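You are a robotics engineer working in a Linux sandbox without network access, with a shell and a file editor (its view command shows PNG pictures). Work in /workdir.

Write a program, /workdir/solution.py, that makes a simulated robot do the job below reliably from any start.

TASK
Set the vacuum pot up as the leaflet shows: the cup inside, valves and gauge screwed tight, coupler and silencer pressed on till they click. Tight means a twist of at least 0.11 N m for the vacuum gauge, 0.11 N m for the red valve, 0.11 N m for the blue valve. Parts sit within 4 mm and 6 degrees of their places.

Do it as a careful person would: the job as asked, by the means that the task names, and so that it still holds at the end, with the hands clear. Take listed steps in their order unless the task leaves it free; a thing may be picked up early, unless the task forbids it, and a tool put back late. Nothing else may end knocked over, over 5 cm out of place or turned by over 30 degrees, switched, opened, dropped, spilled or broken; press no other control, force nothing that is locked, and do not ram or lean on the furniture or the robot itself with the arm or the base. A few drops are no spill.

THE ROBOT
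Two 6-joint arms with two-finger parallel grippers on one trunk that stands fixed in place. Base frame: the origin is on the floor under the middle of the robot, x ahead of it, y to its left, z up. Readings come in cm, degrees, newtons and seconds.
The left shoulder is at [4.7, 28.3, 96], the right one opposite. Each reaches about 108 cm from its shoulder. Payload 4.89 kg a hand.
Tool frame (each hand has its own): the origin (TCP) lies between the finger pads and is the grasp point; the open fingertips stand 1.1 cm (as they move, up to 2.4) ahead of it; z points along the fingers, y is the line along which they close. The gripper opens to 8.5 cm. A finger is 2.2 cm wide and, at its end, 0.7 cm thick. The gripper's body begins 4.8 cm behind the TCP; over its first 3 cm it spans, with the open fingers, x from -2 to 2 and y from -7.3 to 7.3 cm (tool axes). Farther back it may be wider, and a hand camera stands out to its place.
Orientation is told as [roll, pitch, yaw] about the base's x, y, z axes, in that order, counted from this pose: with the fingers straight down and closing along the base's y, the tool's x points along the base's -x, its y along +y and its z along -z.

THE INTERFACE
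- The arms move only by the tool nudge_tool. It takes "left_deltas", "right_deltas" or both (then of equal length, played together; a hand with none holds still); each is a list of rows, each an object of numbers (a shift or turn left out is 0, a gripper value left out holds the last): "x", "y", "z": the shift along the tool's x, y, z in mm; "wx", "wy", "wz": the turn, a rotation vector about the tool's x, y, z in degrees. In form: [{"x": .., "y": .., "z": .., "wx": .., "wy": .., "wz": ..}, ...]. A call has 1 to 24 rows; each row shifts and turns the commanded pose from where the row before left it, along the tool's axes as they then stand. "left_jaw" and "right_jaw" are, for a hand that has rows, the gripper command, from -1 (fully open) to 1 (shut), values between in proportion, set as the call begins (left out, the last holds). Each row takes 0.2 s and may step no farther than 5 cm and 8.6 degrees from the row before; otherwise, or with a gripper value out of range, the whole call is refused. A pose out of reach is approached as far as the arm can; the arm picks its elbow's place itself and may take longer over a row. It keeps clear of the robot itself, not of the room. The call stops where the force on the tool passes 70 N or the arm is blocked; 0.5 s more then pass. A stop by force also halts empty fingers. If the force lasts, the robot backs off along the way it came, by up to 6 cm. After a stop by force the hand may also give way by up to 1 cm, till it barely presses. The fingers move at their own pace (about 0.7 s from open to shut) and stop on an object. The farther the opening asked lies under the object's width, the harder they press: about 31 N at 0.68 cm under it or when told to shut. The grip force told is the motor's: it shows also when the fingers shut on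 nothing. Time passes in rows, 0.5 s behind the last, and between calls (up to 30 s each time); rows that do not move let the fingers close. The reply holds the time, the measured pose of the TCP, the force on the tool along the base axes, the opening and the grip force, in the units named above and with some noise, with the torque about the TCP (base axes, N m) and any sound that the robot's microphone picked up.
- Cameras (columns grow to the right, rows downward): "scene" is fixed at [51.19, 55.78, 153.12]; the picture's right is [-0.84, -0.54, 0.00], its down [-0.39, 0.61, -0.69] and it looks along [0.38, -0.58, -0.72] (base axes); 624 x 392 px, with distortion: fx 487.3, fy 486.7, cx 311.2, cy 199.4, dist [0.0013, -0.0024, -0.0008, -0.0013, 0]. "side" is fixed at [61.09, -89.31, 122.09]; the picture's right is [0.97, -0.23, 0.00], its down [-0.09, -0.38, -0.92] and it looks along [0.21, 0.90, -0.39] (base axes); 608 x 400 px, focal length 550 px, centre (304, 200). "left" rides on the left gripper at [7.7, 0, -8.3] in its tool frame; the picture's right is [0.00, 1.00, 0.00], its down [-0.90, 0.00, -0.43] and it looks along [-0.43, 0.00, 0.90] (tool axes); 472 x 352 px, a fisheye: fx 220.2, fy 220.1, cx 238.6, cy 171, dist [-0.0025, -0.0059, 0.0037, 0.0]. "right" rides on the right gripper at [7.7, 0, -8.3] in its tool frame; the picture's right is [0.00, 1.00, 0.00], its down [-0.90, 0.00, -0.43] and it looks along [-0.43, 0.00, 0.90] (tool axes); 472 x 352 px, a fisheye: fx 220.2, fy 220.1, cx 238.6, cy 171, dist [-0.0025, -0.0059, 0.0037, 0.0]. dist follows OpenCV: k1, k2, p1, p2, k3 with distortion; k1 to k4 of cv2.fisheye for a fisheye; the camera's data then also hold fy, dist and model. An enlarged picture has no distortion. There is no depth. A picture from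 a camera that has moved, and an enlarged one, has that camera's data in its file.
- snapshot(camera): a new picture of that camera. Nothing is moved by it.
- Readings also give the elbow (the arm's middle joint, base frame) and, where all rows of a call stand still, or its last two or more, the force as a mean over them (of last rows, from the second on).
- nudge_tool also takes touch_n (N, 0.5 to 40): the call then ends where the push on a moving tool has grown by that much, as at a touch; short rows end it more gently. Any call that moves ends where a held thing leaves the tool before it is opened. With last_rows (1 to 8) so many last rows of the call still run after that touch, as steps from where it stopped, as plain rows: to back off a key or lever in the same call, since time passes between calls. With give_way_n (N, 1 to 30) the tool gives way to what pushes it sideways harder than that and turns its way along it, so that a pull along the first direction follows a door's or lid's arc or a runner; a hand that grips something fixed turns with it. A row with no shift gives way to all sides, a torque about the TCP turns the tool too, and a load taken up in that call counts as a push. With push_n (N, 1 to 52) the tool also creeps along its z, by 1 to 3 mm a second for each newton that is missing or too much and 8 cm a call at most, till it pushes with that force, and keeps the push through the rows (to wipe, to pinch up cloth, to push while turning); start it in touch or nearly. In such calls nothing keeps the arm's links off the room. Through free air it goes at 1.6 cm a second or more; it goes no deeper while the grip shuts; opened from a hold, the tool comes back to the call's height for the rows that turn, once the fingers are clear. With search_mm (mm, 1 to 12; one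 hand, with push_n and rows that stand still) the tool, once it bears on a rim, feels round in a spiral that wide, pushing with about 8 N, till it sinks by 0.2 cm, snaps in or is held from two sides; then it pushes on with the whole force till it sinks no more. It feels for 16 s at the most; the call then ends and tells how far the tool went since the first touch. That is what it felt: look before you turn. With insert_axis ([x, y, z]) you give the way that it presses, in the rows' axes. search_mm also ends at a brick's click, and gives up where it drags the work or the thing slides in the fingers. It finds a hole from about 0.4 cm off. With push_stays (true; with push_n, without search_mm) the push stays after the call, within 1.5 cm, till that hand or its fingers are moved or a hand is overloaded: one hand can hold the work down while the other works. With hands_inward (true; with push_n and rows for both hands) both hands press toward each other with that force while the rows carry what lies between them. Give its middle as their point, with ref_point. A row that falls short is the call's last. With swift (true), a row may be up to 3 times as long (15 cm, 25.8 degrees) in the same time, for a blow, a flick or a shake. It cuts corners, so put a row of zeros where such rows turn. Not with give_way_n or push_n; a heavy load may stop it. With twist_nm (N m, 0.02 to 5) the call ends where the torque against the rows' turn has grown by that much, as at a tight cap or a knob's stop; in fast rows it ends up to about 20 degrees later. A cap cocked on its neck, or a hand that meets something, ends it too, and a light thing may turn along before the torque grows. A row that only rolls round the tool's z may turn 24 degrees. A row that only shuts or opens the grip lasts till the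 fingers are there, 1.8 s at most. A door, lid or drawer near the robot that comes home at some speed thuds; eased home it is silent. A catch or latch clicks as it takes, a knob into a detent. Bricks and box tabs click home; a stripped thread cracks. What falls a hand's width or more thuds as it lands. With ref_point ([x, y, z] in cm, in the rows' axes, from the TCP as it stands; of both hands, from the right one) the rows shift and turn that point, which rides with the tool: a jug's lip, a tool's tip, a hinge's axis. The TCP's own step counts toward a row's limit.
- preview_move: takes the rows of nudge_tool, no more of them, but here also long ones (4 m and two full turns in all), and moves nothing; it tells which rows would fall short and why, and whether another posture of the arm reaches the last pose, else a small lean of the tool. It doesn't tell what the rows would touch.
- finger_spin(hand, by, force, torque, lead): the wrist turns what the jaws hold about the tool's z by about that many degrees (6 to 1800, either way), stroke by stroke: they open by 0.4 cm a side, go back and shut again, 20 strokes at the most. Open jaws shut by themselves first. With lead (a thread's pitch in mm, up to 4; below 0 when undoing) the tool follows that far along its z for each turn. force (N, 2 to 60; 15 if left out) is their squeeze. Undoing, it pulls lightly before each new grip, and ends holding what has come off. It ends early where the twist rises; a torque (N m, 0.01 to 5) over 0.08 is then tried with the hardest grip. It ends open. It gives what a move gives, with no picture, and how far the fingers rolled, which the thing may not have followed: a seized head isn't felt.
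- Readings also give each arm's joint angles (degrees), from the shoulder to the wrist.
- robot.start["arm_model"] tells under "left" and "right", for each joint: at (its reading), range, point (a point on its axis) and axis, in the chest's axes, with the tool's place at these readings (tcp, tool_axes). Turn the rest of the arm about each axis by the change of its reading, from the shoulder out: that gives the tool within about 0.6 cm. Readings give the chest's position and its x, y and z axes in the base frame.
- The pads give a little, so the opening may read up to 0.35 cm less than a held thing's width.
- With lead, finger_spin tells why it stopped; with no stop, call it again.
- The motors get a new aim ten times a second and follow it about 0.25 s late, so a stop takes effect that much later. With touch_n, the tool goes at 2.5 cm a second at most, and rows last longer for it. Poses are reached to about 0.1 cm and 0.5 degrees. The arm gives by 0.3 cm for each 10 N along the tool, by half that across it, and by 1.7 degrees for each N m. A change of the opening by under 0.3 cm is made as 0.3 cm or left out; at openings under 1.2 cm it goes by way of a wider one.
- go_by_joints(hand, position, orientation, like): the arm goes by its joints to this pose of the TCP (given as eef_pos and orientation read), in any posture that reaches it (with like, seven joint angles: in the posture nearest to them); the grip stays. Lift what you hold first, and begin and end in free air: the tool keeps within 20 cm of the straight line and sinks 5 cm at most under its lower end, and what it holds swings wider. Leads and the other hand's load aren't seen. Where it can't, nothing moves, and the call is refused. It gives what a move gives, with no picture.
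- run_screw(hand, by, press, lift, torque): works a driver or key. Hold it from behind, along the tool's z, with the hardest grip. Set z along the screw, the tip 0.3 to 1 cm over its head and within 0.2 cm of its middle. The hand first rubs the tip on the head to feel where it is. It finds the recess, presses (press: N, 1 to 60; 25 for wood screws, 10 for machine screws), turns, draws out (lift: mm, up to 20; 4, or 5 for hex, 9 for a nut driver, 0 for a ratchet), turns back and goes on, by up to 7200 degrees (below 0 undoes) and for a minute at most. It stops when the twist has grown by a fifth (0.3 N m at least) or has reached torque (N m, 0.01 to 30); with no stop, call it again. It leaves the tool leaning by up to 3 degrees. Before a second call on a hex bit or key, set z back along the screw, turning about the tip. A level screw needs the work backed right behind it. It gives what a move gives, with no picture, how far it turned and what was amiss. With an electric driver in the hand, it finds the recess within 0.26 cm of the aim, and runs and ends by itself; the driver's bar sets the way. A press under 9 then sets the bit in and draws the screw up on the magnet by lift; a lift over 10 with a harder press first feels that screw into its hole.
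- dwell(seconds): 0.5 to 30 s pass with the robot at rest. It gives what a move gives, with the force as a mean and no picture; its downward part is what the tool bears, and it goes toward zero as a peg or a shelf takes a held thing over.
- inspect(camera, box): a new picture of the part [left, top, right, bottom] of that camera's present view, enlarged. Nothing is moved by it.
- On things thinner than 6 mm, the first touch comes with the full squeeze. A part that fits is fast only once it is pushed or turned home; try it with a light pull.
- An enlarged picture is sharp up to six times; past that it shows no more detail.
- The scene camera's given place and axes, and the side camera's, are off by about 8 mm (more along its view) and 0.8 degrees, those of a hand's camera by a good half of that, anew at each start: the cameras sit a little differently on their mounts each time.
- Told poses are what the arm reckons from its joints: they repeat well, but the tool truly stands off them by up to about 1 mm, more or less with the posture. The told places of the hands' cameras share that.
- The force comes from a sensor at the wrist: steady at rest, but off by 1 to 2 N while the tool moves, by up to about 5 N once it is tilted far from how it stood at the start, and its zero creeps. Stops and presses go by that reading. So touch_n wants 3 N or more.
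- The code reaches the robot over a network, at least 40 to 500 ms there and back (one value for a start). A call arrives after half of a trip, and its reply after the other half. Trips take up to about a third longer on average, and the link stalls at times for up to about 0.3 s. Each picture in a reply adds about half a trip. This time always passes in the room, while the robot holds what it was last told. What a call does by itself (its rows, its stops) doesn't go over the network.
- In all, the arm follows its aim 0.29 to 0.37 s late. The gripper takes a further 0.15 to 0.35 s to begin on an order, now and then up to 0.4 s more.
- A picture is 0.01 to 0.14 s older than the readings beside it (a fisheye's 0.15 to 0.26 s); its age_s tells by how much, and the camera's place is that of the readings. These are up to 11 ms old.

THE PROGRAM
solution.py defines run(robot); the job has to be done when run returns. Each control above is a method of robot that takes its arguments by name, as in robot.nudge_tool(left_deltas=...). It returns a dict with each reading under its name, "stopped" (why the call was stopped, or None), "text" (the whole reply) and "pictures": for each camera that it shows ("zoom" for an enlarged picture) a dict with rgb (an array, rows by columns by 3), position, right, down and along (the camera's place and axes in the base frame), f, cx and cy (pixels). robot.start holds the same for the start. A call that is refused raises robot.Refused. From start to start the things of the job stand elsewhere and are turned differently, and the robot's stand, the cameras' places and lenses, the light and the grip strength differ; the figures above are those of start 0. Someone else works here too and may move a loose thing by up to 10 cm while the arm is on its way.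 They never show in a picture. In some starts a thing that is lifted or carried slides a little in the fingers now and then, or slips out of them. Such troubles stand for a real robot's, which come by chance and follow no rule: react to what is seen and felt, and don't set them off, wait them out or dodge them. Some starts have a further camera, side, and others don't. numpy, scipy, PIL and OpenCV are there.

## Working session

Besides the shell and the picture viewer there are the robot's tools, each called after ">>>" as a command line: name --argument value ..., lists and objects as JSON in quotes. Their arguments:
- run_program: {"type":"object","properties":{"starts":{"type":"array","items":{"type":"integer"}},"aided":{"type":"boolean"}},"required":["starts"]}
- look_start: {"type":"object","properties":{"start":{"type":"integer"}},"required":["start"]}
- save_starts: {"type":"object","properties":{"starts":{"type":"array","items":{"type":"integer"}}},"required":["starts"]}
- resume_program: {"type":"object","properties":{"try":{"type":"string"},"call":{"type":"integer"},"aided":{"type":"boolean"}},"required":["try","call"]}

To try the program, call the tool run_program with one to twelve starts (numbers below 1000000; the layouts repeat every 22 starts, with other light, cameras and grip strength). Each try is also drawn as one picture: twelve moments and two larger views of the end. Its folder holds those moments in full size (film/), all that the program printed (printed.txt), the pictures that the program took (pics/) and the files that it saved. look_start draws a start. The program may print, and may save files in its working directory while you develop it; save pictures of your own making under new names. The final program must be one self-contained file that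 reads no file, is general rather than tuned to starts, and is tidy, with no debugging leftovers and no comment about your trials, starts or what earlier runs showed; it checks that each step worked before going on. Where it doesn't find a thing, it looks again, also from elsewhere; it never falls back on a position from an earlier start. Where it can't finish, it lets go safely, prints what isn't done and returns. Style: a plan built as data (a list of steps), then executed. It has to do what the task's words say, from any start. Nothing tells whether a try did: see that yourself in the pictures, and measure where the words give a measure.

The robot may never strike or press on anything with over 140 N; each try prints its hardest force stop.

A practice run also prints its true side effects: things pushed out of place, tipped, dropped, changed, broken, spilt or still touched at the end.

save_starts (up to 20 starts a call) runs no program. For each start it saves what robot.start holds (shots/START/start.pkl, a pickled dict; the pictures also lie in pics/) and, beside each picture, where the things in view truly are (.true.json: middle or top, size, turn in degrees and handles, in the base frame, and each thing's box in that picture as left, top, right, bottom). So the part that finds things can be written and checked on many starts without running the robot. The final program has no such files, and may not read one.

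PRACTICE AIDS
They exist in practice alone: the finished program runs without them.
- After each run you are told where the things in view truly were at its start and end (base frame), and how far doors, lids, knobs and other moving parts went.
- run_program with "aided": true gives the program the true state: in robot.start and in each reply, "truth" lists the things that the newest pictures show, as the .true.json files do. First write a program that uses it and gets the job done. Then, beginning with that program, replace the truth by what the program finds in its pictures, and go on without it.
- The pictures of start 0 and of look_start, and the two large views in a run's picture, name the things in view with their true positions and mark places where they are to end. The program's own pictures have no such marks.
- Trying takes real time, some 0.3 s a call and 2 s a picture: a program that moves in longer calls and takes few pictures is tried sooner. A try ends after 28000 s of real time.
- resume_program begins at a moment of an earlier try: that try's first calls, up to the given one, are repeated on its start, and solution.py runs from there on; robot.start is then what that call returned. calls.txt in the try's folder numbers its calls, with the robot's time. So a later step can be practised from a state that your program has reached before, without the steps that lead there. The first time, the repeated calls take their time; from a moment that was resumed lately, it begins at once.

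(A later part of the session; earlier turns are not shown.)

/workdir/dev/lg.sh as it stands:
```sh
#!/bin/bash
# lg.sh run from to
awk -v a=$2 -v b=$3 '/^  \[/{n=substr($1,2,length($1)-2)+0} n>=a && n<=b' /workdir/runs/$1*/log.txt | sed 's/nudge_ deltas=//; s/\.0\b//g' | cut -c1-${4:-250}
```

```bash
cd /workdir; cat src/g_plan.py
```

```text
# ---------------------------------------------------------------- planning holds and ways

@dataclass(frozen=True)
class Grip:
    """How a part is pinched. band: the stretch of its axis that the pads may bear on. levels: where on
    that axis the fingertips aim. leans: angles between fingers and axis. offsets: how far beside the
    axis the pinch is. bulge: points that stick out of the round. squeeze: the opening asked."""
    width: float
    band: tuple
    levels: tuple
    leans: tuple = (0, 20, 35, 45, 55, 65, 75, 85)
    bites: tuple = (0.0, 0.15, 0.3, 0.45, 0.6, 0.8)
    offsets: tuple = (0.0,)
    bulge: tuple = ()
    squeeze: float = 0.0
    pace: float = 3.0


VALVE_GRIP = Grip(2.2, (0.3, 4.2), (1.4, 2.0, 2.6),
                  bulge=tuple(product([1.66], (-0.45, 0.45), np.linspace(0.9, 3.8, 9))))
GRIPS = {
    "cup": Grip(5.72, (3.5, 6.0), (4.3, 4.9, 5.3), (0, 10, 17, 24), (0.3,), squeeze=5.33, pace=2.0),
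    "gasket": Grip(1.7, (0.1, 1.8), (0.4, 0.6, 0.8), (0, 12, 22, 32), (0.2,), offsets=(-7.83, 7.83)),
    "lid": Grip(2.4, (1.4, 3.4), (1.9, 2.2, 2.5), (0, 12, 24, 35), (0.3,)),
    "gauge": Grip(5.0, (3.6, 5.4), (3.6, 4.1, 4.6), bites=(0.3, 0.8)),
    "red valve": VALVE_GRIP,
    "blue valve": VALVE_GRIP,
    "silencer": Grip(1.75, (0.0, 1.35), (0.2, 0.5, 0.8, 1.0, 1.2)),
    "coupler": Grip(2.02, (0.1, 2.3), (0.4, 0.8, 1.2, 1.5)),
}
BACK_OFF = 4.0
STUD_SLACK = 1.1


@dataclass
class Hold:
    """tool: the hand's pose in the part's frame. chord: how much of the part's axis the pads cover.
    bulge: how much of the width comes from what sticks out, signed along the tool's y."""
    name: str
    tool: Pose
    width: float
    chord: float
    bulge: float = 0.0
    opening: float = 0.0


@dataclass
class Transfer:
    arm: Arm
    hold: Hold
    target: Pose
    cost: float


@lru_cache
def hand_points(opening):
    """Points on the hand in the tool frame, and how much room each of them needs."""
    groups = []
    for piece, (spacing, need) in zip(fingers(opening).pieces, np.repeat([(0.35, 0), (0.7, 0.05), (1.2, 0.2)], 2, 0)):
        points = [face[0] for face in piece.skin(lambda _: 0.25 / spacing ** 2)]
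        groups.append((FINGER_FRAME(np.vstack(points + [edge[0] for edge in piece.edges(spacing=spacing)])), need))
    for piece in HAND_BODY.pieces:
        groups.append((np.vstack([face[0] for face in piece.skin(lambda _: 0.25)] + [piece.hull]), 0.5))
    return joined([(points, np.full(len(points), need)) for points, need in groups])


def room(scene, arm, tool, opening, without=(), load=None):
    """How much room is to spare round the hand, and round what it holds (cm)."""
    points, needs = hand_points(round(opening, 1))
    points = np.vstack([tool(points), arm.bulk(tool)])
    if load:
        points = np.vstack([points, (tool @ load.tool.inverse())(SHAPES[load.name].hull)])
    needs = np.r_[needs, np.full(len(points) - len(needs), 0.3)]
    beside = np.minimum(gap(points, scene.solids(*without)), scene.table.clutter_gap(points))
    above = points[:, 2] - scene.table.height
    return min((beside - needs).min(), 4 * ((above - needs).min() - 0.12))


def between_pads(points, margin):
    """Of points given in the tool's axes from the fingertips: those that the pads cover."""
    return points[(np.abs(points[:, 0]) < PAD_HALF + margin) & (points[:, 2] < margin)]


def holds(name, pose, leans):
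    """The ways to pinch a part from above."""
    grip = GRIPS[name]
    around = pose.R.T @ axes(pose.axis, UP if abs(pose.axis[2]) < 0.9 else X)
    band, points = np.arange(*grip.band, 0.05)[:, None] * UP, np.reshape(grip.bulge, (-1, 3))
    for lean, azimuth, flip in product(leans, range(0, 360, 15), (1, -1)):
        radial = around @ heading(azimuth)
        z, y = -UP * math.cos(math.radians(lean)) - radial * math.sin(math.radians(lean)), flip * np.cross(UP, radial)
        if between(pose.R @ z, -UP) > 56 or abs(pose.R[2] @ y) > 0.45 or (lean == 0 and flip < 0):
            continue
        R = np.column_stack([np.cross(y, z), y, z])
        for level, bite, offset in product(grip.levels, grip.bites, grip.offsets):
            tips = Pose(level * UP + offset * y + bite * z, R)
            chord = 0.05 * len(between_pads(tips.local(band), -0.12))
            if chord > 0.6:
                sides = [grip.width / 2, -grip.width / 2, *between_pads(tips.local(points), 0.2)[:, 1]]
                width, bulge = max(sides) - min(sides), max(sides) + min(sides)
                yield Hold(name, tips.shifted(bulge / 2 * y - tip_depth(width) * z), width, chord, bulge)


def end_holds(name, pose):
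    """The ways to pinch a lying part end to end, as is needed where it lies close along something."""
    shape, around = SHAPES[name], pose.R.T @ axes(pose.axis, UP)
    for tilt, flip, aside, bite in product(range(-45, 46, 15), (1, -1), (0, -0.5, 0.5), (0.25, 0.5)):
        z, y = -around @ heading(tilt), flip * UP
        R = np.column_stack([np.cross(y, z), y, z])
        yield Hold(name, Pose(shape.middle + R @ [aside, 0, bite - tip_depth(shape.height)], R), shape.height, bite)


def spare_holds(name, pose):
    """The ways to pinch a part that is only to be put down elsewhere on the table."""
    if pose.axis[2] > 0.7:
        return list(holds(name, pose, (0, 15, 30, 45)))
    sideways = holds(name, pose, (60, 75, 90, 105, 115, 126, 135, 150))
    return [*sideways, *(end_holds(name, pose) if abs(pose.axis[2]) < 0.3 else ())]


def strain(arm, tool, rise):
    """The cost of taking a pose, rising and backing off from it; endless where the arm can't."""
    slack = min(arm.slack(tool), arm.slack(tool.shifted(rise * UP)), arm.reach(tool.shifted(-BACK_OFF * tool.axis)) + 1)
    if slack < 0.8:
        return math.inf
    return 0.15 * max(0, 4 - slack) + between(tool.axis, -UP) / 200 + abs(arm.roll(tool)) / 500


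def approach_room(scene, arm, tool, opening, without=()):
    spare = GAP_CAP
    for back in (0, 1.2, 2.5, BACK_OFF):
        spare = min(spare, room(scene, arm, tool.shifted(-back * tool.axis), opening, without))
        if spare < 0:
            break
    return spare


def pick_cost(scene, arm, hold):
    """Chooses the hold's opening, and tells what the lack of room costs."""
    tool, costs = scene.poses[hold.name] @ hold.tool, []
    if room(scene, arm, tool, hold.width, [hold.name]) < 0:
        return math.inf
    for side in (0.6, 0.35):
        spare = approach_room(scene, arm, tool, hold.width + 2 * side)
        costs.append((3 * max(0, 0.5 - spare) if spare > 0.05 else math.inf, hold.width + 2 * side))
        if spare >= 0.35:
            break
    cost, hold.opening = min(costs)
    return cost


def best_target(scene, arm, hold, targets):
    """Of (pose, cost) pairs for the held part: the one that is best to put it down at, and its whole cost."""
    options = [(cost + strain(arm, target @ hold.tool, SEATS[hold.name].hover), target) for target, cost in targets]
    best = (math.inf, None)
    for cost, target in sorted(options, key=lambda option: option[0])[:30]:
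        if cost >= best[0]:
            break
        tool = target @ hold.tool
        spare = min(approach_room(scene, arm, tool, hold.opening, [hold.name]),
                    *(room(scene, arm, tool.shifted(up * UP), hold.width, [hold.name]) for up in (0, 2.5)))
        if spare > 0.05:
            best = min(best, (cost + 2 * max(0, 0.7 - spare), target), key=lambda option: option[0])
    return best


def plan_transfer(scene, arms, candidates, targets, whim):
    """The best arm, hold and target for taking a part to one of targets(arm); None if there is none.

    whim() is added to the cost of each of the candidate holds, so that another try can differ from one that failed."""
    options = [(0.6 * max(0, 1.8 - hold.chord) + strain(arm, scene.poses[hold.name] @ hold.tool, 2.5) + whim(),
                arm, replace(hold)) for hold in candidates for arm in arms]
    places, found = {arm: targets(arm) for arm in arms}, []
    for cost, arm, hold in sorted(options, key=lambda option: option[0]):
        best = min([transfer.cost for transfer in found], default=math.inf)
        if cost >= best or len(found) >= 30:
            break
        cost += pick_cost(scene, arm, hold)
        if cost < best:
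            placing, target = best_target(scene, arm, hold, places[arm])
            if target:
                found.append(Transfer(arm, hold, target, cost + placing))
    return min(found, key=lambda transfer: transfer.cost, default=None)


def seat_targets(scene, arm, name):
    """The part on its seat, turned every way. A lid is best with its blue stud toward the arm: no stud is then
    far away, and the level hand that brings the silencer has room."""
    seat, now = scene.seat(name), scene.poses[name]
    for spin in range(-180, 180, 15):
        target = Pose(seat, axes(UP, turn(UP * spin) @ now.R[:, 0] if now.axis[2] > 0.7 else heading(spin)))
        cost = abs(spin) / 300 if now.axis[2] > 0.7 else 0.0
        if name == "lid":
            cost += between(target.R @ STUDS["blue valve"], -arm.outward(seat) - X) / 60
        if name != "cup" or abs(spin) <= 75:
            yield target, cost


def spare_targets(scene, name, shun, taker):
    """The part at rest on free spots of the table, away from the points shun, handy for the arm that takes it next."""
    shape, now, table = SHAPES[name], scene.poses[name], scene.table
    rest = min(LOOKS[name].rests, key=lambda rest: abs(rest[0] - min(between(now.axis, UP), 100)))
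    spots = table.points[::4, ::4].reshape(-1, 3)
    taken = np.vstack([shun] + [pose(solid.spots) for solid, pose in scene.solids(name)]
                      + [pose(solid.hull) for solid, pose in scene.solids(name)])
    free = np.minimum(cKDTree(taken[:, :2]).query(spots[:, :2])[0], table.at(table.to_clutter, spots) - 4)
    free = np.minimum(free, table.at(table.to_edge, spots) - 1) - shape.radius
    reach = np.linalg.norm(flat(spots - taker.base), axis=1)
    costs = (0.3 * np.maximum(0, 5 - free) + 0.15 * np.maximum(0, reach - 84)
             + 0.02 * np.linalg.norm(flat(spots - now.p), axis=1))
    for k in [k for k in np.argsort(costs) if free[k] > 1][:18:2]:
        for spin in range(-180, 180, 30):
            axis = attitude(rest, bearing(taker.base - spots[k]) + spin)[:, 2]
            R = turn(UP * (bearing(axis) - bearing(now.axis) if rest[0] else spin)) @ now.R
            R = turn(unit(np.cross(R[:, 2], axis)) * between(R[:, 2], axis)) @ R
            yield Pose(rested(shape, R, shape.middle, spots[k]), R), costs[k] + abs(spin) / 200


def within_reach(arm, pose):
    for _ in range(30):
        if arm.reach(pose) > 1.0:
            break
        pose = pose.shifted(-0.7 * arm.outward(pose.p))
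    return pose


def ways(arm, start, goal):
    """The stops of ways between two poses: straight, then ever higher, then by way of an easy pose."""
    yield [goal]
    for easy, rise in chain(product([False], (0, 1, 2, 3, 4.5, 6, 9, 12, 15, 18, 21, 24)), product([True], (0, 6, 12))):
        first, last = (end.at_height(max(start.p[2], goal.p[2]) + rise) for end in (start, goal))
        yield [within_reach(arm, corner) for corner in (first, *[arm.leaning(last.p, 20)] * easy, last)] + [goal]


def best_way(scene, arm, start, goal, load, count=None):
    """The first way that keeps clear of everything, or else the best: its room to spare and its stops."""
    def spare(pose):
        return room(scene, arm, pose, arm.opening, [load.name] if load else (), load)

    def excess(pose):
        return spare(pose) - min(margin, wanted + 0.25 * min(span(pose.p, start.p), span(pose.p, goal.p)))

    margin = 1.1 if load else 1.5
    wanted, best = min(margin, 0.8 * spare(start), 0.8 * spare(goal)), (-math.inf, None)
    for stops in islice(ways(arm, start, goal), count):
        poses = arm.route(stops, start, step=1.5, swing=6)
        if min(map(arm.slack, poses)) >= min(0.3, arm.slack(start) - 0.2, arm.slack(goal) - 0.2):
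            best = max(best, (min(map(excess, poses)), stops), key=lambda way: way[0])
        if best[0] >= 0:
            break
    return best


def porches(scene, arm, goal, load):
    """Poses low beside the pot, and away from the table's edge, from which a load may climb to a pose."""
    start, table = arm.aim, scene.table
    swings = [start.R, max((turn(UP * spin) @ start.R for spin in range(0, 360, 10)), key=lambda R: np.vdot(R, goal.R))]
    spots = np.vstack([start.p] + [flat(scene.poses["pot"].p) + UP * start.p[2] + r * circle(16) for r in (16, 19, 23)])
    costs = (np.linalg.norm(spots - start.p, axis=1) + 1.5 * np.linalg.norm(spots - goal.p, axis=1)
             + 2 * np.maximum(0, 18 - table.at(table.to_edge, spots)))
    for k, R, rise in product(np.argsort(costs)[:12], swings[::-1], (0, 3)):
        porch = Pose(spots[k] + rise * UP, R)
        if arm.slack(porch.shifted(6 * UP)) > 1 and room(scene, arm, porch, arm.opening, [load.name], load) > 1.5:
            yield porch


def plan_way(scene, arm, goal, load=None):
    """The stops of the lowest clear way to a pose. A load stays low over the table till it is beside the pot."""
    for porch in islice(porches(scene, arm, goal, load), 8) if load and goal.p[2] > arm.aim.p[2] + 5 else ():
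        spare, stops = best_way(scene, arm, arm.aim, porch, load, 7)
        if spare >= 0:
            stops = stops[:-1] or stops
            spare, climb = best_way(scene, arm, stops[-1], goal, load, 7)
            if spare >= 0:
                return stops + climb
    spare, stops = best_way(scene, arm, arm.aim, goal, load)
    if spare < -0.8:
        raise Trouble("there is no clear way for the arm")
    return stops


def plan_looks(scene, arm, name, variant=0):
    """Two tool poses from which the hand's camera sees a thing well, and from different sides; or none."""
    shape, pose = SHAPES[name], scene.poses[name]
    middle, options = pose(shape.middle), []
    distance = 21 if shape.radius < 5 else 28
    spots = pose(shape.spots + 0.05 * shape.normals)[::6]
    for swing, dip in product(range(-100 + 12 * (variant % 2), 101, 25), (76, 63, 50, 37)):
        ahead = heading(bearing(middle - arm.base) + swing)
        along = ahead * math.cos(math.radians(dip)) - UP * math.sin(math.radians(dip))
        tool = Pose(middle - distance * along, axes(along, np.cross(UP, ahead))) @ CAMERA.inverse()
        if arm.slack(tool) > 1 and room(scene, arm, tool, FULL_OPENING) > 1.5:
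            seen = in_sight(spots, middle - distance * along, scene.solids(name)).mean()
            options.append((seen - abs(swing) / 700 - abs(dip - 58 + 12 * (variant // 2)) / 200, along, tool))
    pairs = [(a[0] + b[0] - abs(between(a[1], b[1]) - 45) / 60, a[2], b[2]) for a, b in combinations(options, 2)]
    tools = max(pairs, key=lambda pair: pair[0], default=())[1:]
    return sorted(tools, key=lambda tool: np.linalg.norm(tool.p - arm.aim.p))


def stud_slack(scene, arm, shift=0):
    """The least reach left for upright work above the studs, with the pot shifted."""
    return min(arm.reach(arm.leaning(scene.poses["lid"](stud) + shift + 14 * UP, 0)) for stud in STUDS.values())


@dataclass
class Slide:
    """track: the points that the pot's middle passes. blocked: the loose parts that lie in the way."""
    arm: Arm
    track: np.ndarray
    blocked: list
    cost: float
    hold: Hold = None

    @property
    def shift(self):
        return self.track[-1] - self.track[0]


def with_knob_hold(scene, slide, knob_holds):
    """The slide with its best hold. The pads go ahead of and behind the knob, so that the pot can't tip."""
    options = []
    for hold in knob_holds:
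        tool = scene.poses["lid"] @ hold.tool
        askew = min(between(tool.R[:, 1], sign * slide.shift) for sign in (1, -1))
        if askew < 40:
            cost = max(strain(slide.arm, tool.shifted(part * slide.shift), 2.5) for part in (0, 1))
            options.append((cost + max(0, 1.9 - hold.chord) + max(0, askew - 15) / 25, replace(hold)))
    options = [(cost + pick_cost(scene, slide.arm, hold), hold)
               for cost, hold in sorted(options, key=lambda option: option[0])[:8] if cost < math.inf]
    cost, hold = min(options, key=lambda option: option[0], default=(math.inf, None))
    return replace(slide, cost=slide.cost + cost, hold=hold)


def plan_slide(scene, arms, movable):
    """The best way to slide the pot to where an arm can work straight down on all studs."""
    table, start = scene.table, scene.poses["pot"].p
    outlines = {name: cKDTree(scene.poses[name](np.vstack([SHAPES[name].hull, SHAPES[name].spots]))[:, :2])
                for name in scene.loose + ["board"] if name in scene.poses}
    slides = []
    for shift, arm in product(([x, y, 0] for x in range(-24, 3, 1) for y in range(-36, 37, 2)), arms):
        end, slack = start + shift, stud_slack(scene, arm, shift)
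        if slack < STUD_SLACK + 0.6 or table.at(table.to_edge, end) < 9:
            continue
        track = np.linspace(start, end, 25)
        gaps = {name: outline.query(track[:, :2])[0] - 7.4 for name, outline in outlines.items()}
        gaps["clutter"] = table.at(table.to_clutter, track) - 9
        blocked = [name for name, along in gaps.items() if along.min() < min(0.9, along[0] - 0.05)]
        if set(blocked) <= set(movable):
            crowding = sum(max(0, 5 - gaps[name][-1]) + max(0, 16 - span(end, scene.poses[name](7 * UP)))
                           for name in scene.loose if name not in blocked)
            cost = 0.04 * np.linalg.norm(shift) + 0.3 * max(0, 3 - slack) + 0.12 * crowding + 2.5 * len(blocked)
            slides.append(Slide(arm, track, blocked, cost))
    knob_holds = list(holds("lid", scene.poses["lid"], (0, 12, 24, 35, 45)))
    options = (with_knob_hold(scene, slide, knob_holds) for slide in sorted(slides, key=lambda slide: slide.cost)[:150])
    options = list(islice((slide for slide in options if slide.cost < math.inf), 20))
    if not options:
        raise Trouble("there is no free place for the pot within reach")
    return min(options, key=lambda slide: slide.cost)
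```

```bash
cd /workdir; cat src/h_work.py
```

```text
# ---------------------------------------------------------------- the robot at work

USUAL_TABLE_HEIGHT = 75.0
SURVEY_HEIGHT = 104.0
SURVEY_ROWS = {"left": (7, 22, 37), "right": (-7, -21, -35)}
SURVEY_SHIFTS = ((77, 0), (82, 7), (69, -7))


class Worker:
    """Looks, moves and hands parts about, and keeps the scene up to date."""

    def __init__(self, robot):
        self.link = Link(robot)
        self.arms = [Arm(self.link, side) for side in SIDES]
        self.scene = Scene(Table(USUAL_TABLE_HEIGHT, [], []))
        self.views, self.surveys, self.looks = {}, 0, 0
        self.held = self.source = None
        self.chance, self.setbacks = np.random.default_rng(0), 0

    def whim(self):
        return 0.6 * self.setbacks * self.chance.random()

    def nearest(self, point):
        return min(self.arms, key=lambda arm: span(arm.base, point))

    # ---- moving

    def load(self, arm):
        return self.held.hold if self.held and self.held.arm is arm else None

    def check_load(self, arm):
        hold = self.load(arm)
        if hold and (arm.opening < hold.width - 0.9 or not arm.gripping):
            self.scene.poses[hold.name] = self.scene.dropped(hold.name, arm.pose @ hold.tool.inverse())
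            self.held = None
            raise Trouble(f"the {hold.name} slipped out of the fingers")

    def move(self, arm, *stops, **options):
        """A move that is to end where it was sent."""
        for _ in range(3):
            reply = arm.go(*stops, rest=2, **options)
            self.check_load(arm)
            stops, miss = stops[-1:], np.linalg.norm(arm.pose.p - stops[-1].p)
            if reply["stopped"] or not 0.3 < miss < 3:
                break
        if miss > 0.6:
            raise Trouble(f"the {arm.side} arm fell short: {reply['stopped'] or 'out of reach'}")

    def travel(self, arm, goal, opening=None):
        for other in self.arms:
            if other is not arm and span(other.pose.p, other.parking.p) > 3:
                self.move(other, *plan_way(self.scene, other, other.parking, self.load(other)))
        if opening is not None and opening < arm.opening - 0.2:
            arm.grip(opening)
        hold = self.load(arm)
        self.move(arm, *plan_way(self.scene, arm, goal, hold), step=GRIPS[hold.name].pace if hold else 4.5)
        if opening is not None and opening > arm.opening + 0.2:
            arm.grip(opening)

    def feel(self, arm, goal, force, pace=0.2):
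        """Moves slowly to a pose; tells whether something was touched on the way."""
        reply = arm.go(goal, step=pace, touch_n=force)
        self.check_load(arm)
        return bool(reply["stopped"])

    def back_off(self, arm):
        self.move(arm, within_reach(arm, arm.aim.shifted(-BACK_OFF * arm.aim.axis)), step=1.5)

    def park(self):
        for arm in self.arms:
            self.move(arm, *plan_way(self.scene, arm, arm.parking, self.load(arm)))

    # ---- looking

    def get_ready(self, arm):
        """Learns how the hand's camera sits and how it renders colours. Gives the pads' outlines that it used."""
        found = []
        for x, y in ((66, 0.5), (74, 0.2), (58, 0.7)):
            self.travel(arm, Pose([x, y * arm.base[1], SURVEY_HEIGHT], FINGERS_DOWN), FULL_OPENING)
            arm.cast = arm.cast + colour_cast(enlarge(arm, [82, y * arm.base[1], self.scene.table.height], 16))
            found.append(calibrate(arm))
            arm.mount, share, pads = max(found, key=lambda calibration: calibration[1])
            if share > 0.7:
                break
        return pads

    def adjust_mounts(self, views, pads):
        """Betters the cameras' mounts, so that the pads and the big things on the table fit all views at once."""
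        def outline(x):
            for view in views + [view for view, _, _ in pads]:
                view.remount(x[:12].reshape(2, 6)[SIDES.index(view.side)])
            outlines = 6 * pads
            for (pose, edges), (dx, dy, spin) in zip(things, x[12:].reshape(-1, 3)):
                there = Pose([pose.p[0] + dx, pose.p[1] + dy, scene.table.height], turn(UP * spin) @ pose.R)
                outlines += [(view, there(points), tangents @ there.R.T) for view, points, tangents in edges]
            return outlines

        scene = self.scene
        things = [(pose, Fit(SHAPES[name], pose, views, scene.solids(name), STEADY).cues()[1])
                  for name, pose in scene.poses.items()
                  if name in ("pot", "gasket", "board", "cup") and pose.p[2] < scene.table.height + 0.6]
        start = np.r_[self.arms[0].mount, self.arms[1].mount, np.zeros(3 * len(things))]
        x = polish(outline, start, (6, 4, 3, 2), lambda x: 0.2 * x)[0]
        self.arms[0].mount, self.arms[1].mount = x[:6], x[6:12]

    def overview(self):
        """Pictures of the whole table from above; each time from somewhat different places."""
        x, sideways = SURVEY_SHIFTS[self.surveys % len(SURVEY_SHIFTS)]
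        self.surveys += 1
        views = []
        for arm in sorted(self.arms, key=lambda arm: -span(arm.pose.p, arm.parking.p)):
            for y in SURVEY_ROWS[arm.side]:
                spot = within_reach(arm, Pose([x, y + sideways, SURVEY_HEIGHT], FINGERS_DOWN))
                self.travel(arm, spot, FULL_OPENING)
                views += [enlarge(arm, [ahead, spot.p[1], self.scene.table.height], 16) for ahead in (69, 90)]
        return views

    def survey(self):
        self.scene.update(self.overview())

    def touch_table(self, views):
        """The height of the table top, felt with the fingertips at a bare spot."""
        table = Table(USUAL_TABLE_HEIGHT, views, [])
        reach = np.min([np.linalg.norm(flat(table.points - arm.base), axis=2) for arm in self.arms], 0)
        merit = np.minimum(table.bare, 8) - 0.02 * reach - 9 * (reach > 82)
        spot = table.points.reshape(-1, 3)[merit.argmax()]
        arm = self.nearest(spot)
        self.travel(arm, Pose(spot + 16 * UP, FINGERS_DOWN), 0.0)
        if not self.feel(arm, arm.aim.shifted(-26 * UP), 3, pace=0.4):
            raise Trouble("the table was not found")
        self.move(arm, arm.aim.shifted(0.6 * UP))
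        self.feel(arm, arm.aim.shifted(-1.2 * UP), 3, pace=0.08)
        height = arm.pose.p[2] - tip_depth(arm.opening)
        self.move(arm, arm.aim.shifted(16 * UP))
        return height

    def glance(self, arm, name, pose=None):
        shape = SHAPES[name]
        return enlarge(arm, (pose or self.scene.poses[name])(shape.middle), min(shape.radius + 1.6, 11))

    def examine(self, arm, name, *along):
        """The pose of a thing from close pictures, if they show it. The poses of those along with it are bettered."""
        scene, names = self.scene, (*along, name)
        for arm in sorted(self.arms, key=lambda other: other is not arm):
            tools = plan_looks(scene, arm, name, self.looks % 4)
            if tools:
                break
        else:
            raise Trouble(f"there is no place to look at the {name} from")
        shots = []
        for tool in tools:
            self.travel(arm, tool, FULL_OPENING)
            shots.append([self.glance(arm, each) for each in names])
        for each, views in zip(names, map(list, zip(*shots))):
            if each == name and each in scene.loose and SHAPES[each].radius < 5:
                seen = scene.search(each, views, within=2.5)
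            else:
                seen = scene.refit(each, scene.poses[each], views, thorough=each == name)
            if seen.worth >= LOOKS[each].sure and self.all_agree(each, seen, views):
                self.views[each] = views
                if each == name:
                    return seen.pose
                scene.put(each, seen.pose)
        self.looks += 1
        return None

    def all_agree(self, name, seen, views):
        """Whether no single view speaks against a sighting."""
        fits = [Fit(SHAPES[name], seen.pose, [view], self.scene.solids(name), STEADY) for view in views]
        return not any(fit.denied(0.55 * seen.worth) for fit in fits)

    def find(self, *names):
        for _ in range(3):
            if all(name in self.scene.poses for name in names):
                return
            self.survey()
        missing = [name for name in names if name not in self.scene.poses]
        if missing:
            raise Trouble(f"the {missing[0]} is not to be seen")

    def locate(self, arm, name):
        """Finds a thing's exact pose, and that of small parts which lie close to it."""
        scene = self.scene
        near = [other for other in scene.loose if name in scene.loose and other != name and SHAPES[other].radius < 5
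                and span(scene.poses[other].p, scene.poses[name].p) < 8 and SHAPES[name].radius < 5]
        pose = self.examine(arm, name, *near)
        if not pose:
            if name in scene.loose:
                scene.doubts.append((name, scene.poses.pop(name).p))
            raise Trouble(f"the {name} is not where it was")
        scene.put(name, pose)

    def confirm(self, arm, name):
        """A last look at a thing from where the hand now is, which also betters its pose."""
        scene, hold = self.scene, self.load(arm)
        others = scene.solids(name, hold and hold.name)
        held = [(SHAPES[hold.name], arm.pose @ hold.tool.inverse())] if hold else []
        shape, pose, view = SHAPES[name], scene.poses[name], self.glance(arm, name)
        if Fit(shape, pose, [view], others, STEADY, held=held).denied(0.75 * LOOKS[name].sure):
            raise Trouble(f"the {name} has moved")
        scene.put(name, Fit(shape, pose, self.views[name] + [view], others, STEADY, held=held).sighting(FINE).pose)

    def look_in_hand(self, arm):
        """Tells whether the held part has slid in the fingers, and if so corrects the hold."""
        hold = self.load(arm)
        shape, guess = SHAPES[hold.name], arm.pose @ hold.tool.inverse()
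        view, others = self.glance(arm, hold.name, guess), self.scene.solids(hold.name)
        fits = (Fit(shape, guess, [view], others, IN_HAND * [wide, 1, wide, 1, wide ** 2, 1], arm.pose.R, hues=0)
                for wide in (1, 2))
        seen = next((seen for seen in map(Fit.sighting, fits) if seen.outline > 0.55), None)
        if not seen:
            raise Trouble(f"the {hold.name} does not sit in the fingers as it should")
        middle = guess(shape.middle)
        shift = seen.pose(shape.middle) - middle
        slid = (np.linalg.norm(np.cross(shift, unit(middle - view.camera.p))) > 0.2 or np.linalg.norm(shift) > 0.5
                or between(seen.pose.axis, guess.axis) > 5)
        if slid:
            hold.tool = seen.pose.inverse() @ arm.pose
        return slid

    # ---- handling

    def pick(self, transfer):
        scene, arm, hold = self.scene, transfer.arm, transfer.hold
        before = scene.poses[hold.name]
        tool = before @ hold.tool
        self.travel(arm, tool.shifted(-BACK_OFF * tool.axis), hold.opening)
        self.confirm(arm, hold.name)
        now = scene.poses[hold.name]
        tip = turn(unit(np.cross(before.axis, now.axis)) * between(before.axis, now.axis))
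        tool = Pose(now.p, tip @ before.R) @ hold.tool
        self.move(arm, tool.shifted(-2.5 * tool.axis))
        if self.feel(arm, tool, 5, pace=0.35):
            self.move(arm, arm.aim.shifted(-0.1 * tool.axis))
        if np.linalg.norm(arm.pose.p - tool.p) > 0.45:
            raise Trouble(f"the fingers met something on their way to the {hold.name}")
        arm.grip(GRIPS[hold.name].squeeze)
        arm.play([arm.aim] * 2)
        missed = np.clip(hold.width - arm.opening - 0.1, 0, abs(hold.bulge))
        if not -0.55 < arm.opening - hold.width + missed < 0.35 or not arm.gripping:
            arm.grip(hold.opening)
            raise Trouble(f"the fingers did not get hold of the {hold.name}")
        hold.width -= missed
        hold.tool @= Pose([0, -np.sign(hold.bulge) * missed / 2, (arm.pose.p - tool.p) @ tool.axis])
        self.held, self.source = transfer, arm.pose @ hold.tool.inverse()
        self.move(arm, within_reach(arm, arm.aim.shifted(max(2.5, scene.depth_in_pot(hold.name) + 1) * UP)), step=1.0)

    def release(self, arm):
        hold = self.load(arm)
        self.scene.poses[hold.name], self.held = arm.pose @ hold.tool.inverse(), None
        arm.grip(hold.opening)
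        self.back_off(arm)

    def set_down(self, arm, pose):
        """Lowers the held part till it bears, and lets go."""
        hold = self.load(arm)
        self.travel(arm, (pose @ hold.tool).shifted(2 * UP))
        self.look_in_hand(arm)
        tool = pose @ hold.tool
        self.move(arm, tool.shifted(1.2 * UP))
        self.feel(arm, tool.shifted(-3 * UP), 4)
        self.release(arm)

    def plan_aside(self, name, shun, taker, arms):
        """A transfer to a free spot, away from the points shun, where the part is easy to take for the arm taker."""
        targets = list(spare_targets(self.scene, name, shun, taker))
        return plan_transfer(self.scene, arms, spare_holds(name, self.scene.poses[name]), lambda _: targets, self.whim)

    def set_aside(self, name, shun, taker):
        """Moves a loose part to a free spot; tells whether there was a hold for that."""
        transfer = self.plan_aside(name, shun, taker, self.arms)
        if transfer:
            self.locate(transfer.arm, name)
            transfer = self.plan_aside(name, shun, taker, self.arms)
        if transfer:
            self.pick(transfer)
            self.set_down(transfer.arm, transfer.target)
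        return bool(transfer)

    def make_room(self, name, shun, taker):
        """Sets a part aside, or else a neighbour that is in the way of taking it; tells whether that could be done."""
        def hinders(other):
            pose = poses.pop(other)
            transfer = self.plan_aside(name, shun, taker, self.arms)
            poses[other] = pose
            return bool(transfer)

        poses = self.scene.poses
        if self.set_aside(name, shun, taker):
            return True
        away = {other: span(poses[other].p, poses[name].p) - SHAPES[other].radius for other in self.scene.loose}
        near = sorted((other for other in away if other != name and away[other] < 14), key=away.get)
        culprits = list(filter(hinders, near)) or [other for other in near if away[other] < 6]
        return any(self.set_aside(other, np.vstack([shun, poses[name].p + 6 * circle(12)]), taker) for other in culprits)

    def insert(self, arm, target):
        """Lowers the held part onto its seat; tells whether it went down all the way."""
        scene, hold = self.scene, self.load(arm)
        seat = SEATS[hold.name]

        def tool(rise=0.0):
            return Pose(scene.seat(hold.name) + rise * UP, target.R) @ hold.tool

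        def height():
            return arm.pose.p[2] - tool().p[2]

        self.travel(arm, tool(seat.hover))
        self.confirm(arm, seat.on)
        if self.look_in_hand(arm):
            spins = [(Pose(scene.seat(hold.name), turn(UP * spin) @ target.R), abs(spin) / 100)
                     for spin in range(-180, 180, 15)]
            target = best_target(scene, arm, hold, spins)[1]
            if not target:
                raise Trouble(f"the {hold.name} has slid too far in the fingers")
            self.travel(arm, tool(seat.hover))
        self.move(arm, tool(seat.lead + 0.6), step=0.5, touch_n=6)
        touched, short = self.feel(arm, tool(-0.9), seat.touch), 0.5 * min(seat.lead, 0.8)
        if touched and height() > short:
            touched = self.feel(arm, tool(-0.9), 5, pace=0.1)
        if touched and height() > short:
            arm.play([arm.aim] * 3, push_n=8, search_mm=5, insert_axis=[float(n) for n in -arm.aim.R[2]])
            self.check_load(arm)
        if touched and -0.55 < height() < short:
            return True
        self.move(arm, arm.pose.at_height(tool(seat.hover).p[2]), step=1.0)
        return False

    def recover(self):
        """After a trouble: puts back what is held, frees the hands and looks at the table anew."""
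        self.let_go()
        self.survey()

    def let_go(self):
        for arm in self.arms:
            arm.aim = arm.pose
            try:
                if self.load(arm):
                    self.set_down(arm, self.source)
                elif room(self.scene, arm, arm.pose, arm.opening) < 1.0:
                    if arm.gripping:
                        arm.grip(arm.opening + 1.2)
                    self.back_off(arm)
            except Trouble as trouble:
                print(f"While letting go: {trouble}.")
                if self.load(arm):
                    self.feel(arm, arm.aim.at_height(self.scene.table.height), 4, pace=0.4)
                    self.release(arm)
```

```bash
cd /workdir; cat src/i_steps.py; dev/lg.sh 025_start23 450 460 330; sed -n 427,447p runs/025_start23/log.txt | cut -c1-250
```

```text
# ---------------------------------------------------------------- the steps of the job

TIGHT_NM = 0.2
TURNING_GRIPS = {  # the width gripped, the opening that clears all round, the fingertips' level
    "gauge": (5.0, 6.2, 3.5), "red valve": (2.1, 4.3, 2.6), "blue valve": (2.1, 4.3, 2.6)}
PRESS_FORCES = (16, 26, 34, 44)


def look_round(worker, _):
    """Sets up the cameras, feels the table's height and finds the things."""
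    pads = [outline for arm in worker.arms for outline in worker.get_ready(arm)]
    views = worker.overview()
    worker.scene.table.height = worker.touch_table(views)
    worker.scene.update(views)
    worker.adjust_mounts(views, pads)


def check_seated(worker, arm, name):
    """Looks whether a part sits on its seat, and books it as mounted or loose."""
    scene, base = worker.scene, SEATS[name].on
    if name not in scene.mounted:
        scene.mounted.append(name)
    for _ in range(2):
        pose = worker.examine(arm, name, *([] if base == "pot" else [base]))
        if pose and scene.seated(name, pose):
            scene.poses[name] = pose.at_height(scene.level(name))
            return True
    scene.mounted.remove(name)
    scene.home.discard(name)
    if pose:
        scene.poses[name] = pose
    else:
        del scene.poses[name]
    return False


def prepare(worker, name):
    """Plans how to take a part to its seat, from close looks at both; makes room where that is needed."""
    def plan(arms):
        candidates = holds(name, scene.poses[name], GRIPS[name].leans)
        return plan_transfer(scene, arms, candidates, lambda arm: list(seat_targets(scene, arm, name)), worker.whim)

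    scene = worker.scene
    for _ in range(3):
        transfer = plan(worker.arms)
        arm = transfer.arm if transfer else worker.nearest(scene.poses[name].p)
        worker.locate(arm, SEATS[name].on)
        worker.locate(arm, name)
        transfer = plan([arm]) or plan([other for other in worker.arms if other is not arm])
        if transfer:
            return transfer
        if not worker.make_room(name, scene.poses[name](SHAPES[name].hull), worker.nearest(scene.seat(name))):
            break
    raise Trouble(f"no hold was found for the {name}")


def seat(worker, name):
    """Takes a part to its seat."""
    scene = worker.scene
    if name in scene.mounted:
        return
    worker.find(SEATS[name].on, "board")
    place = scene.seat(name)
    pose = scene.poses.setdefault(name, Pose(place))
    if span(pose.p, place) < 0.8 and check_seated(worker, worker.nearest(place), name):
        return
    worker.find(name)
    transfer = prepare(worker, name)
    worker.pick(transfer)
    worker.link.take_click()
    if not any(worker.insert(transfer.arm, transfer.target) for _ in range(3)):
        raise Trouble(f"the {name} does not go onto its seat")
    worker.release(transfer.arm)
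    if not check_seated(worker, transfer.arm, name):
        raise Trouble(f"the {name} does not sit right")


def draw_near(worker, _):
    """Slides the closed pot by its knob to where an arm can work straight down on the studs."""
    scene = worker.scene
    if max(stud_slack(scene, arm) for arm in worker.arms) > STUD_SLACK:
        return
    movable = scene.loose
    for _ in range(6):
        slide = plan_slide(scene, worker.arms, movable)
        swept = np.vstack([point + 8 * circle(12) for point in slide.track])
        if not slide.blocked:
            break
        if not worker.make_room(slide.blocked[0], swept, slide.arm):
            movable.remove(slide.blocked[0])
    worker.locate(slide.arm, "lid")
    slide = plan_slide(scene, [slide.arm], movable)
    if slide.blocked:
        raise Trouble("the pot's way is not clear")
    arm, tool = slide.arm, scene.poses["lid"] @ slide.hold.tool
    worker.travel(arm, tool.shifted(-BACK_OFF * tool.axis), slide.hold.opening)
    worker.confirm(arm, "lid")
    if worker.feel(arm, tool, 5, pace=0.35) or abs(arm.grip(0) - slide.hold.width) > 0.4:
        arm.grip(slide.hold.opening)
        raise Trouble("the fingers did not get hold of the lid's knob")
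    stuck = worker.feel(arm, tool.shifted(slide.shift + 0.2 * unit(slide.shift)), 20, pace=0.5)
    slack = max(0.2, 2.2 * (arm.pose.p[2] - tool.p[2])) if stuck else 0.2
    arm.go(arm.aim.shifted(-slack * unit(slide.shift)).at_height(tool.p[2]), step=0.3, rest=2)
    scene.put("lid", scene.poses["lid"].shifted(flat(arm.pose.p - tool.p)))
    arm.grip(slide.hold.opening)
    worker.back_off(arm)
    worker.locate(arm, "lid")
    if not scene.seated("lid", scene.poses["lid"]) and not check_seated(worker, arm, "lid"):
        raise Trouble("the lid has left its seat")
    if stud_slack(scene, arm) < STUD_SLACK:
        raise Trouble("the pot did not come near enough")


def stroke(arm, end, opening):
    """Turns a gripped fitting to a pose, or in small steps once it resists. Lets go, and gives the twist reached."""
    idle = arm.twist
    if arm.go(end, twist_nm=0.05)["stopped"]:
        for _ in range(16):
            arm.play([arm.aim @ Pose(np.zeros(3), turn(3 * UP))] * 3)
            if arm.twist - idle > TIGHT_NM + 0.03 or arm.roll(arm.aim) > ROLL_LIMIT:
                break
    loaded = arm.twist
    arm.grip(opening)
    return loaded - arm.twist


def tighten(worker, name):
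    """Screws a fitting down by half turns, with the pads always clear of a valve's lever, until the twist is there."""
    def start():
        roll = arm.roll(Pose(point, axes(-UP, lever))) % 180 - 180 if SHAPES[name].keyed else -90
        return arm.with_roll(point, -UP, np.clip(roll, 3 - ROLL_LIMIT, ROLL_LIMIT - 183))

    scene = worker.scene
    if name in scene.home:
        return
    pose, (width, opening, level) = scene.poses[name], TURNING_GRIPS[name]
    point = flat(pose(SHAPES[name].middle)) + UP * (pose.p[2] + level + tip_depth(width))
    arm, lever = worker.nearest(point), pose.R[:, 0]
    worker.travel(arm, within_reach(arm, start().shifted(BACK_OFF * UP)), opening)
    if worker.feel(arm, start(), 5, pace=0.35):
        raise Trouble(f"the fingers met something on their way round the {name}")
    for _ in range(10):
        worker.move(arm, start())
        if abs(arm.grip(0) - width) > 0.7:
            break
        before = arm.pose
        twist = stroke(arm, arm.with_roll(before.p - 0.08 * UP, -UP, arm.roll(before) + 180), opening)
        lever = arm.pose.R @ before.R.T @ lever
        if twist > TIGHT_NM - 0.03:
            scene.home.add(name)
            break
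    arm.grip(opening)
    worker.back_off(arm)
    if not check_seated(worker, arm, name) or name not in scene.home:
        raise Trouble(f"the {name} did not get tight")


def press(worker, name):
    """Presses a part down on its nipple with the shut fingers until it clicks."""
    scene = worker.scene
    if name in scene.home:
        return
    point = scene.poses[name].p + UP * (SHAPES[name].height + tip_depth(0))
    options = [(strain(arm, tool, 1.0) + tilt + 2 * max(0, 1 - room(scene, arm, tool, 0, [name])), arm, tool)
               for arm, tilt, spin in product(worker.arms, (0, 2, 4), range(-90, 91, 15))
               for tool in [arm.leaning(point, tilt) @ Pose(np.zeros(3), turn(UP * spin))]]
    cost, arm, tool = min(options, key=lambda option: option[0])
    if cost == math.inf:
        raise Trouble(f"the {name} is out of reach")
    worker.travel(arm, within_reach(arm, tool.shifted(2 * UP)), 0.0)
    worker.move(arm, tool.shifted(0.8 * UP))
    for force in PRESS_FORCES if worker.feel(arm, tool.shifted(-0.9 * UP), 3, pace=0.1) else ():
        arm.play([arm.aim] * 3, push_n=force)
        if worker.link.take_click():
            scene.home.add(name)
            break
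    worker.move(arm, within_reach(arm, arm.aim.shifted(2.5 * UP)), step=1.0)
    if not check_seated(worker, arm, name) or name not in scene.home:
        raise Trouble(f"the {name} did not click on")


@dataclass(frozen=True)
class Step:
    """Steps of the same panel of the leaflet may be taken in any order."""
    panel: float
    part: str
    actions: tuple
    goal: str


PLAN = [
    Step(1, "pot", (look_round,), "the table looked over"),
    Step(2, "cup", (seat,), "the cup in the pot"),
    Step(3, "gasket", (seat,), "the gasket on the rim"),
    Step(4, "lid", (seat,), "the lid in the gasket"),
    Step(4.5, "pot", (draw_near,), "the pot within reach"),
    Step(5, "blue valve", (seat, tighten), "the blue valve tight on the blue stud"),
    Step(5, "red valve", (seat, tighten), "the red valve tight on the red stud"),
    Step(5, "gauge", (seat, tighten), "the gauge tight on the black stud"),
    Step(6, "silencer", (seat, press), "the silencer clicked onto the blue valve"),
    Step(6, "coupler", (seat, press), "the coupler clicked onto the red valve"),
]
ATTEMPTS = 6


def open_steps(worker, finished):
    return [step for step in PLAN if step not in finished or step.part not in worker.scene.mounted]


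def next_step(worker, steps, failures):
    """Of the first open panel: the step that failed least, and of those the one with the farthest seat."""
    def rank(step):
        away = min(span(arm.base, worker.scene.seat(step.part)) for arm in worker.arms)
        return failures[step], step.part == "gauge", -away

    panel = [step for step in steps if step.panel == steps[0].panel]
    return min(panel, key=rank) if len(panel) > 1 else panel[0]


def run(robot):
    worker, finished, failures = Worker(robot), set(), Counter()
    troubled = False
    while (steps := open_steps(worker, finished)) and max(failures.values(), default=0) < ATTEMPTS:
        step = next_step(worker, steps, failures)
        finished.discard(step)
        worker.setbacks = failures[step]
        try:
            if troubled:
                worker.recover()
            for action in step.actions:
                action(worker, step.part)
            finished.add(step)
            troubled = False
            print(f"Done: {step.goal}.")
        except (Trouble, robot.Refused) as trouble:
            failures[step] += 1
            troubled = True
            print(f"Trouble with {step.goal}: {trouble}.")
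    try:
        worker.let_go()
        worker.park()
    except (Trouble, robot.Refused) as trouble:
        print(f"The arms could not be parked: {trouble}.")
    for step in open_steps(worker, finished):
        print(f"NOT DONE: {step.goal}.")
  [451] 1172.5 R nudge_ right=1 jaw=0.24 [66.99, -28.34, 84.97] [-0.1, -14.5, 12.6] F [-0.5, 0, -0.5] M [0.01, -0.06, -0.03] w 3.19 0.1 | 
  [452] 1177.2 R nudge_ right=19 [70.13, -27, 80.85] [-0.2, 14.6, 136.5] F [-0.7, -0.5, 0] M [0.07, -0.07, 0.01] w 3.19 0.1 | 
CONFIRM coupler [ 70.72 -27.5   74.98] t90 ERR [ 0.02 -0.   -0.02] dt-0 v453
  [454] 1179.9 R nudge_ right=3 [70.49, -27.2, 79.3] [0.3, 14.8, 136.6] F [-0.3, -0.1, 0.1] M [0.02, -0.01, -0.02] w 3.19 0 | 
  [455] 1182.4 R nudge_ right=8 touch_n=5 [70.84, -27.73, 76.91] [-0.2, 14.5, 136.5] F [0, 0.2, 0.6] M [-0.01, 0.05, -0.03] w 3.19 0 | 
  [456] 1183.9 R nudge_ right=1 jaw=1 [70.84, -27.72, 76.94] [-0.2, 14.5, 136.5] F [0, -0.1, 1.1] M [0.01, 0.07, -0.02] w 2.01 31.9 | 
  [457] 1185.2 R nudge_ right=2 [70.84, -27.72, 76.94] [-0.2, 14.5, 136.5] F [0.2, -0.2, 1.1] M [0.05, 0.09, -0.02] w 2.01 32.1 | 
  [458] 1187.1 R nudge_ right=5 [70.81, -27.73, 79.39] [-0.2, 14.5, 136.5] F [-0.2, 0.3, -1.4] M [-0.06, -0.02, -0.04] w 2.01 32 | 
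  [459] 1192.5 R nudge_ right=24 [71.82, -27.88, 93.76] [-0.1, 8.6, 26.7] F [-1, 0.3, 0.3] M [-0.03, -0.15, 0.03] w 0 25.1 | heard: thud, thud / stopped in row 21 (right hand): the held thing left the tool; the commanded pose is now the measured one
TROUBLE the coupler slipped out of the fingers @ check_load<move<travel<insert<<genexpr><seat
PRINT Trouble with the coupler clicked onto the red valve: the coupler slipped out of the fingers. (call 459, cpu 198)
  [460] 1195.3 R nudge_ right=9 [80.24, -1.03, 103.95] [-0.1, 0.1, 0.1] F [-0.3, 0.1, 0.3] M [-0.01, -0.04, 0.01] w 0 24.9 | 
PLAN coupler right cost 1.45 chord 1.8 w 2.0 open 3.2 tilt 14/74 roll -131/-13 slack 10.8/7.4 room 0.58/0.69 [-1.92  0.    2.01] to [ 88.19 -30.05  88.87] 11s
  [443] 1140.9 R nudge_ right=19 [86.61, -26.33, 97.24] [-0.1, -14.3, -66.4] F [0.2, -0.5, -0.3] M [0.06, 0.04, -0.03] w 8.49 0.1 | 
  [445] 1144.7 R nudge_ right=12 [84.28, -30.67, 97.25] [-0.2, -14.7, 8.1] F [-0.9, -0.1, -0.5] M [0.02, -0.12, -0.03] w 8.49 0.1 | 
EXAMINE red valve [ 88.28 -29.81  87.35] t0 ERR [-0.02 -0.01  0.05] dt0 0.48+0.77 moved 0.08 v444 v446
  [447] 1151.0 R nudge_ right=12 [68.91, -23.97, 84.9] [-0.1, -14.4, -62.3] F [-0.1, -0.1, 0.1] M [0.04, 0.01, 0.0] w 8.49 0.2 | 
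  [449] 1154.8 R nudge_ right=12 [66.99, -28.34, 84.95] [-0.1, -14.5, 12.6] F [-0.1, 0.2, -0.4] M [-0.03, 0.0, -0.03] w 8.49 0.0 | 
EXAMINE coupler [ 70.74 -27.51  75.01] t90 ERR [ 0.04 -0.01  0.01] dt-0 0.60+0.74 moved 0.08 v448 v450
PLAN coupler right cost 1.46 chord 1.8 w 2.0 open 3.2 tilt 14/74 roll -132/-13 slack 10.6/7.4 room 0.58/0.67 [-1.92 -0.    2.01] to [ 88.2  -30.04  88.87] 10s
  [451] 1172.5 R nudge_ right=1 jaw=0.24 [66.99, -28.34, 84.97] [-0.1, -14.5, 12.6] F [-0.5, 0.0, -0.5] M [0.01, -0.06, -0.03] w 3.19 0.1 | 
  [452] 1177.2 R nudge_ right=19 [70.13, -27.0, 80.85] [-0.2, 14.6, 136.5] F [-0.7, -0.5, 0.0] M [0.07, -0.07, 0.01] w 3.19 0.1 | 
CONFIRM coupler [ 70.72 -27.5   74.98] t90 ERR [ 0.02 -0.   -0.02] dt-0 v453
  [454] 1179.9 R nudge_ right=3 [70.49, -27.2, 79.3] [0.3, 14.8, 136.6] F [-0.3, -0.1, 0.1] M [0.02, -0.01, -0.02] w 3.19 0.0 | 
  [455] 1182.4 R nudge_ right=8 touch_n=5 [70.84, -27.73, 76.91] [-0.2, 14.5, 136.5] F [0.0, 0.2, 0.6] M [-0.01, 0.05, -0.03] w 3.19 0.0 | 
  [456] 1183.9 R nudge_ right=1 jaw=1.0 [70.84, -27.72, 76.94] [-0.2, 14.5, 136.5] F [0.0, -0.1, 1.1] M [0.01, 0.07, -0.02] w 2.01 31.9 | 
  [457] 1185.2 R nudge_ right=2 [70.84, -27.72, 76.94] [-0.2, 14.5, 136.5] F [0.2, -0.2, 1.1] M [0.05, 0.09, -0.02] w 2.01 32.1 | 
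  [458] 1187.1 R nudge_ right=5 [70.81, -27.73, 79.39] [-0.2, 14.5, 136.5] F [-0.2, 0.3, -1.4] M [-0.06, -0.02, -0.04] w 2.01 32.0 | 
  [459] 1192.5 R nudge_ right=24 [71.82, -27.88, 93.76] [-0.1, 8.6, 26.7] F [-1.0, 0.3, 0.3] M [-0.03, -0.15, 0.03] w 0.0 25.1 | heard: thud, thud / stopped in row 21 (right hand): the held thing left the tool; the commanded pose is now the measured 
TROUBLE the coupler slipped out of the fingers @ check_load<move<travel<insert<<genexpr><seat
PRINT Trouble with the coupler clicked onto the red valve: the coupler slipped out of the fingers. (call 459, cpu 198)
  [460] 1195.3 R nudge_ right=9 [80.24, -1.03, 103.95] [-0.1, 0.1, 0.1] F [-0.3, 0.1, 0.3] M [-0.01, -0.04, 0.01] w 0.0 24.9 | 
  [461] 1197.4 R nudge_ right=1 jaw=-1.0 [80.18, -1.05, 104.04] [-0.1, 0.1, 0.1] F [-0.6, -0.3, 0.2] M [0.07, -0.09, 0.01] w 8.49 0.0 | 
```

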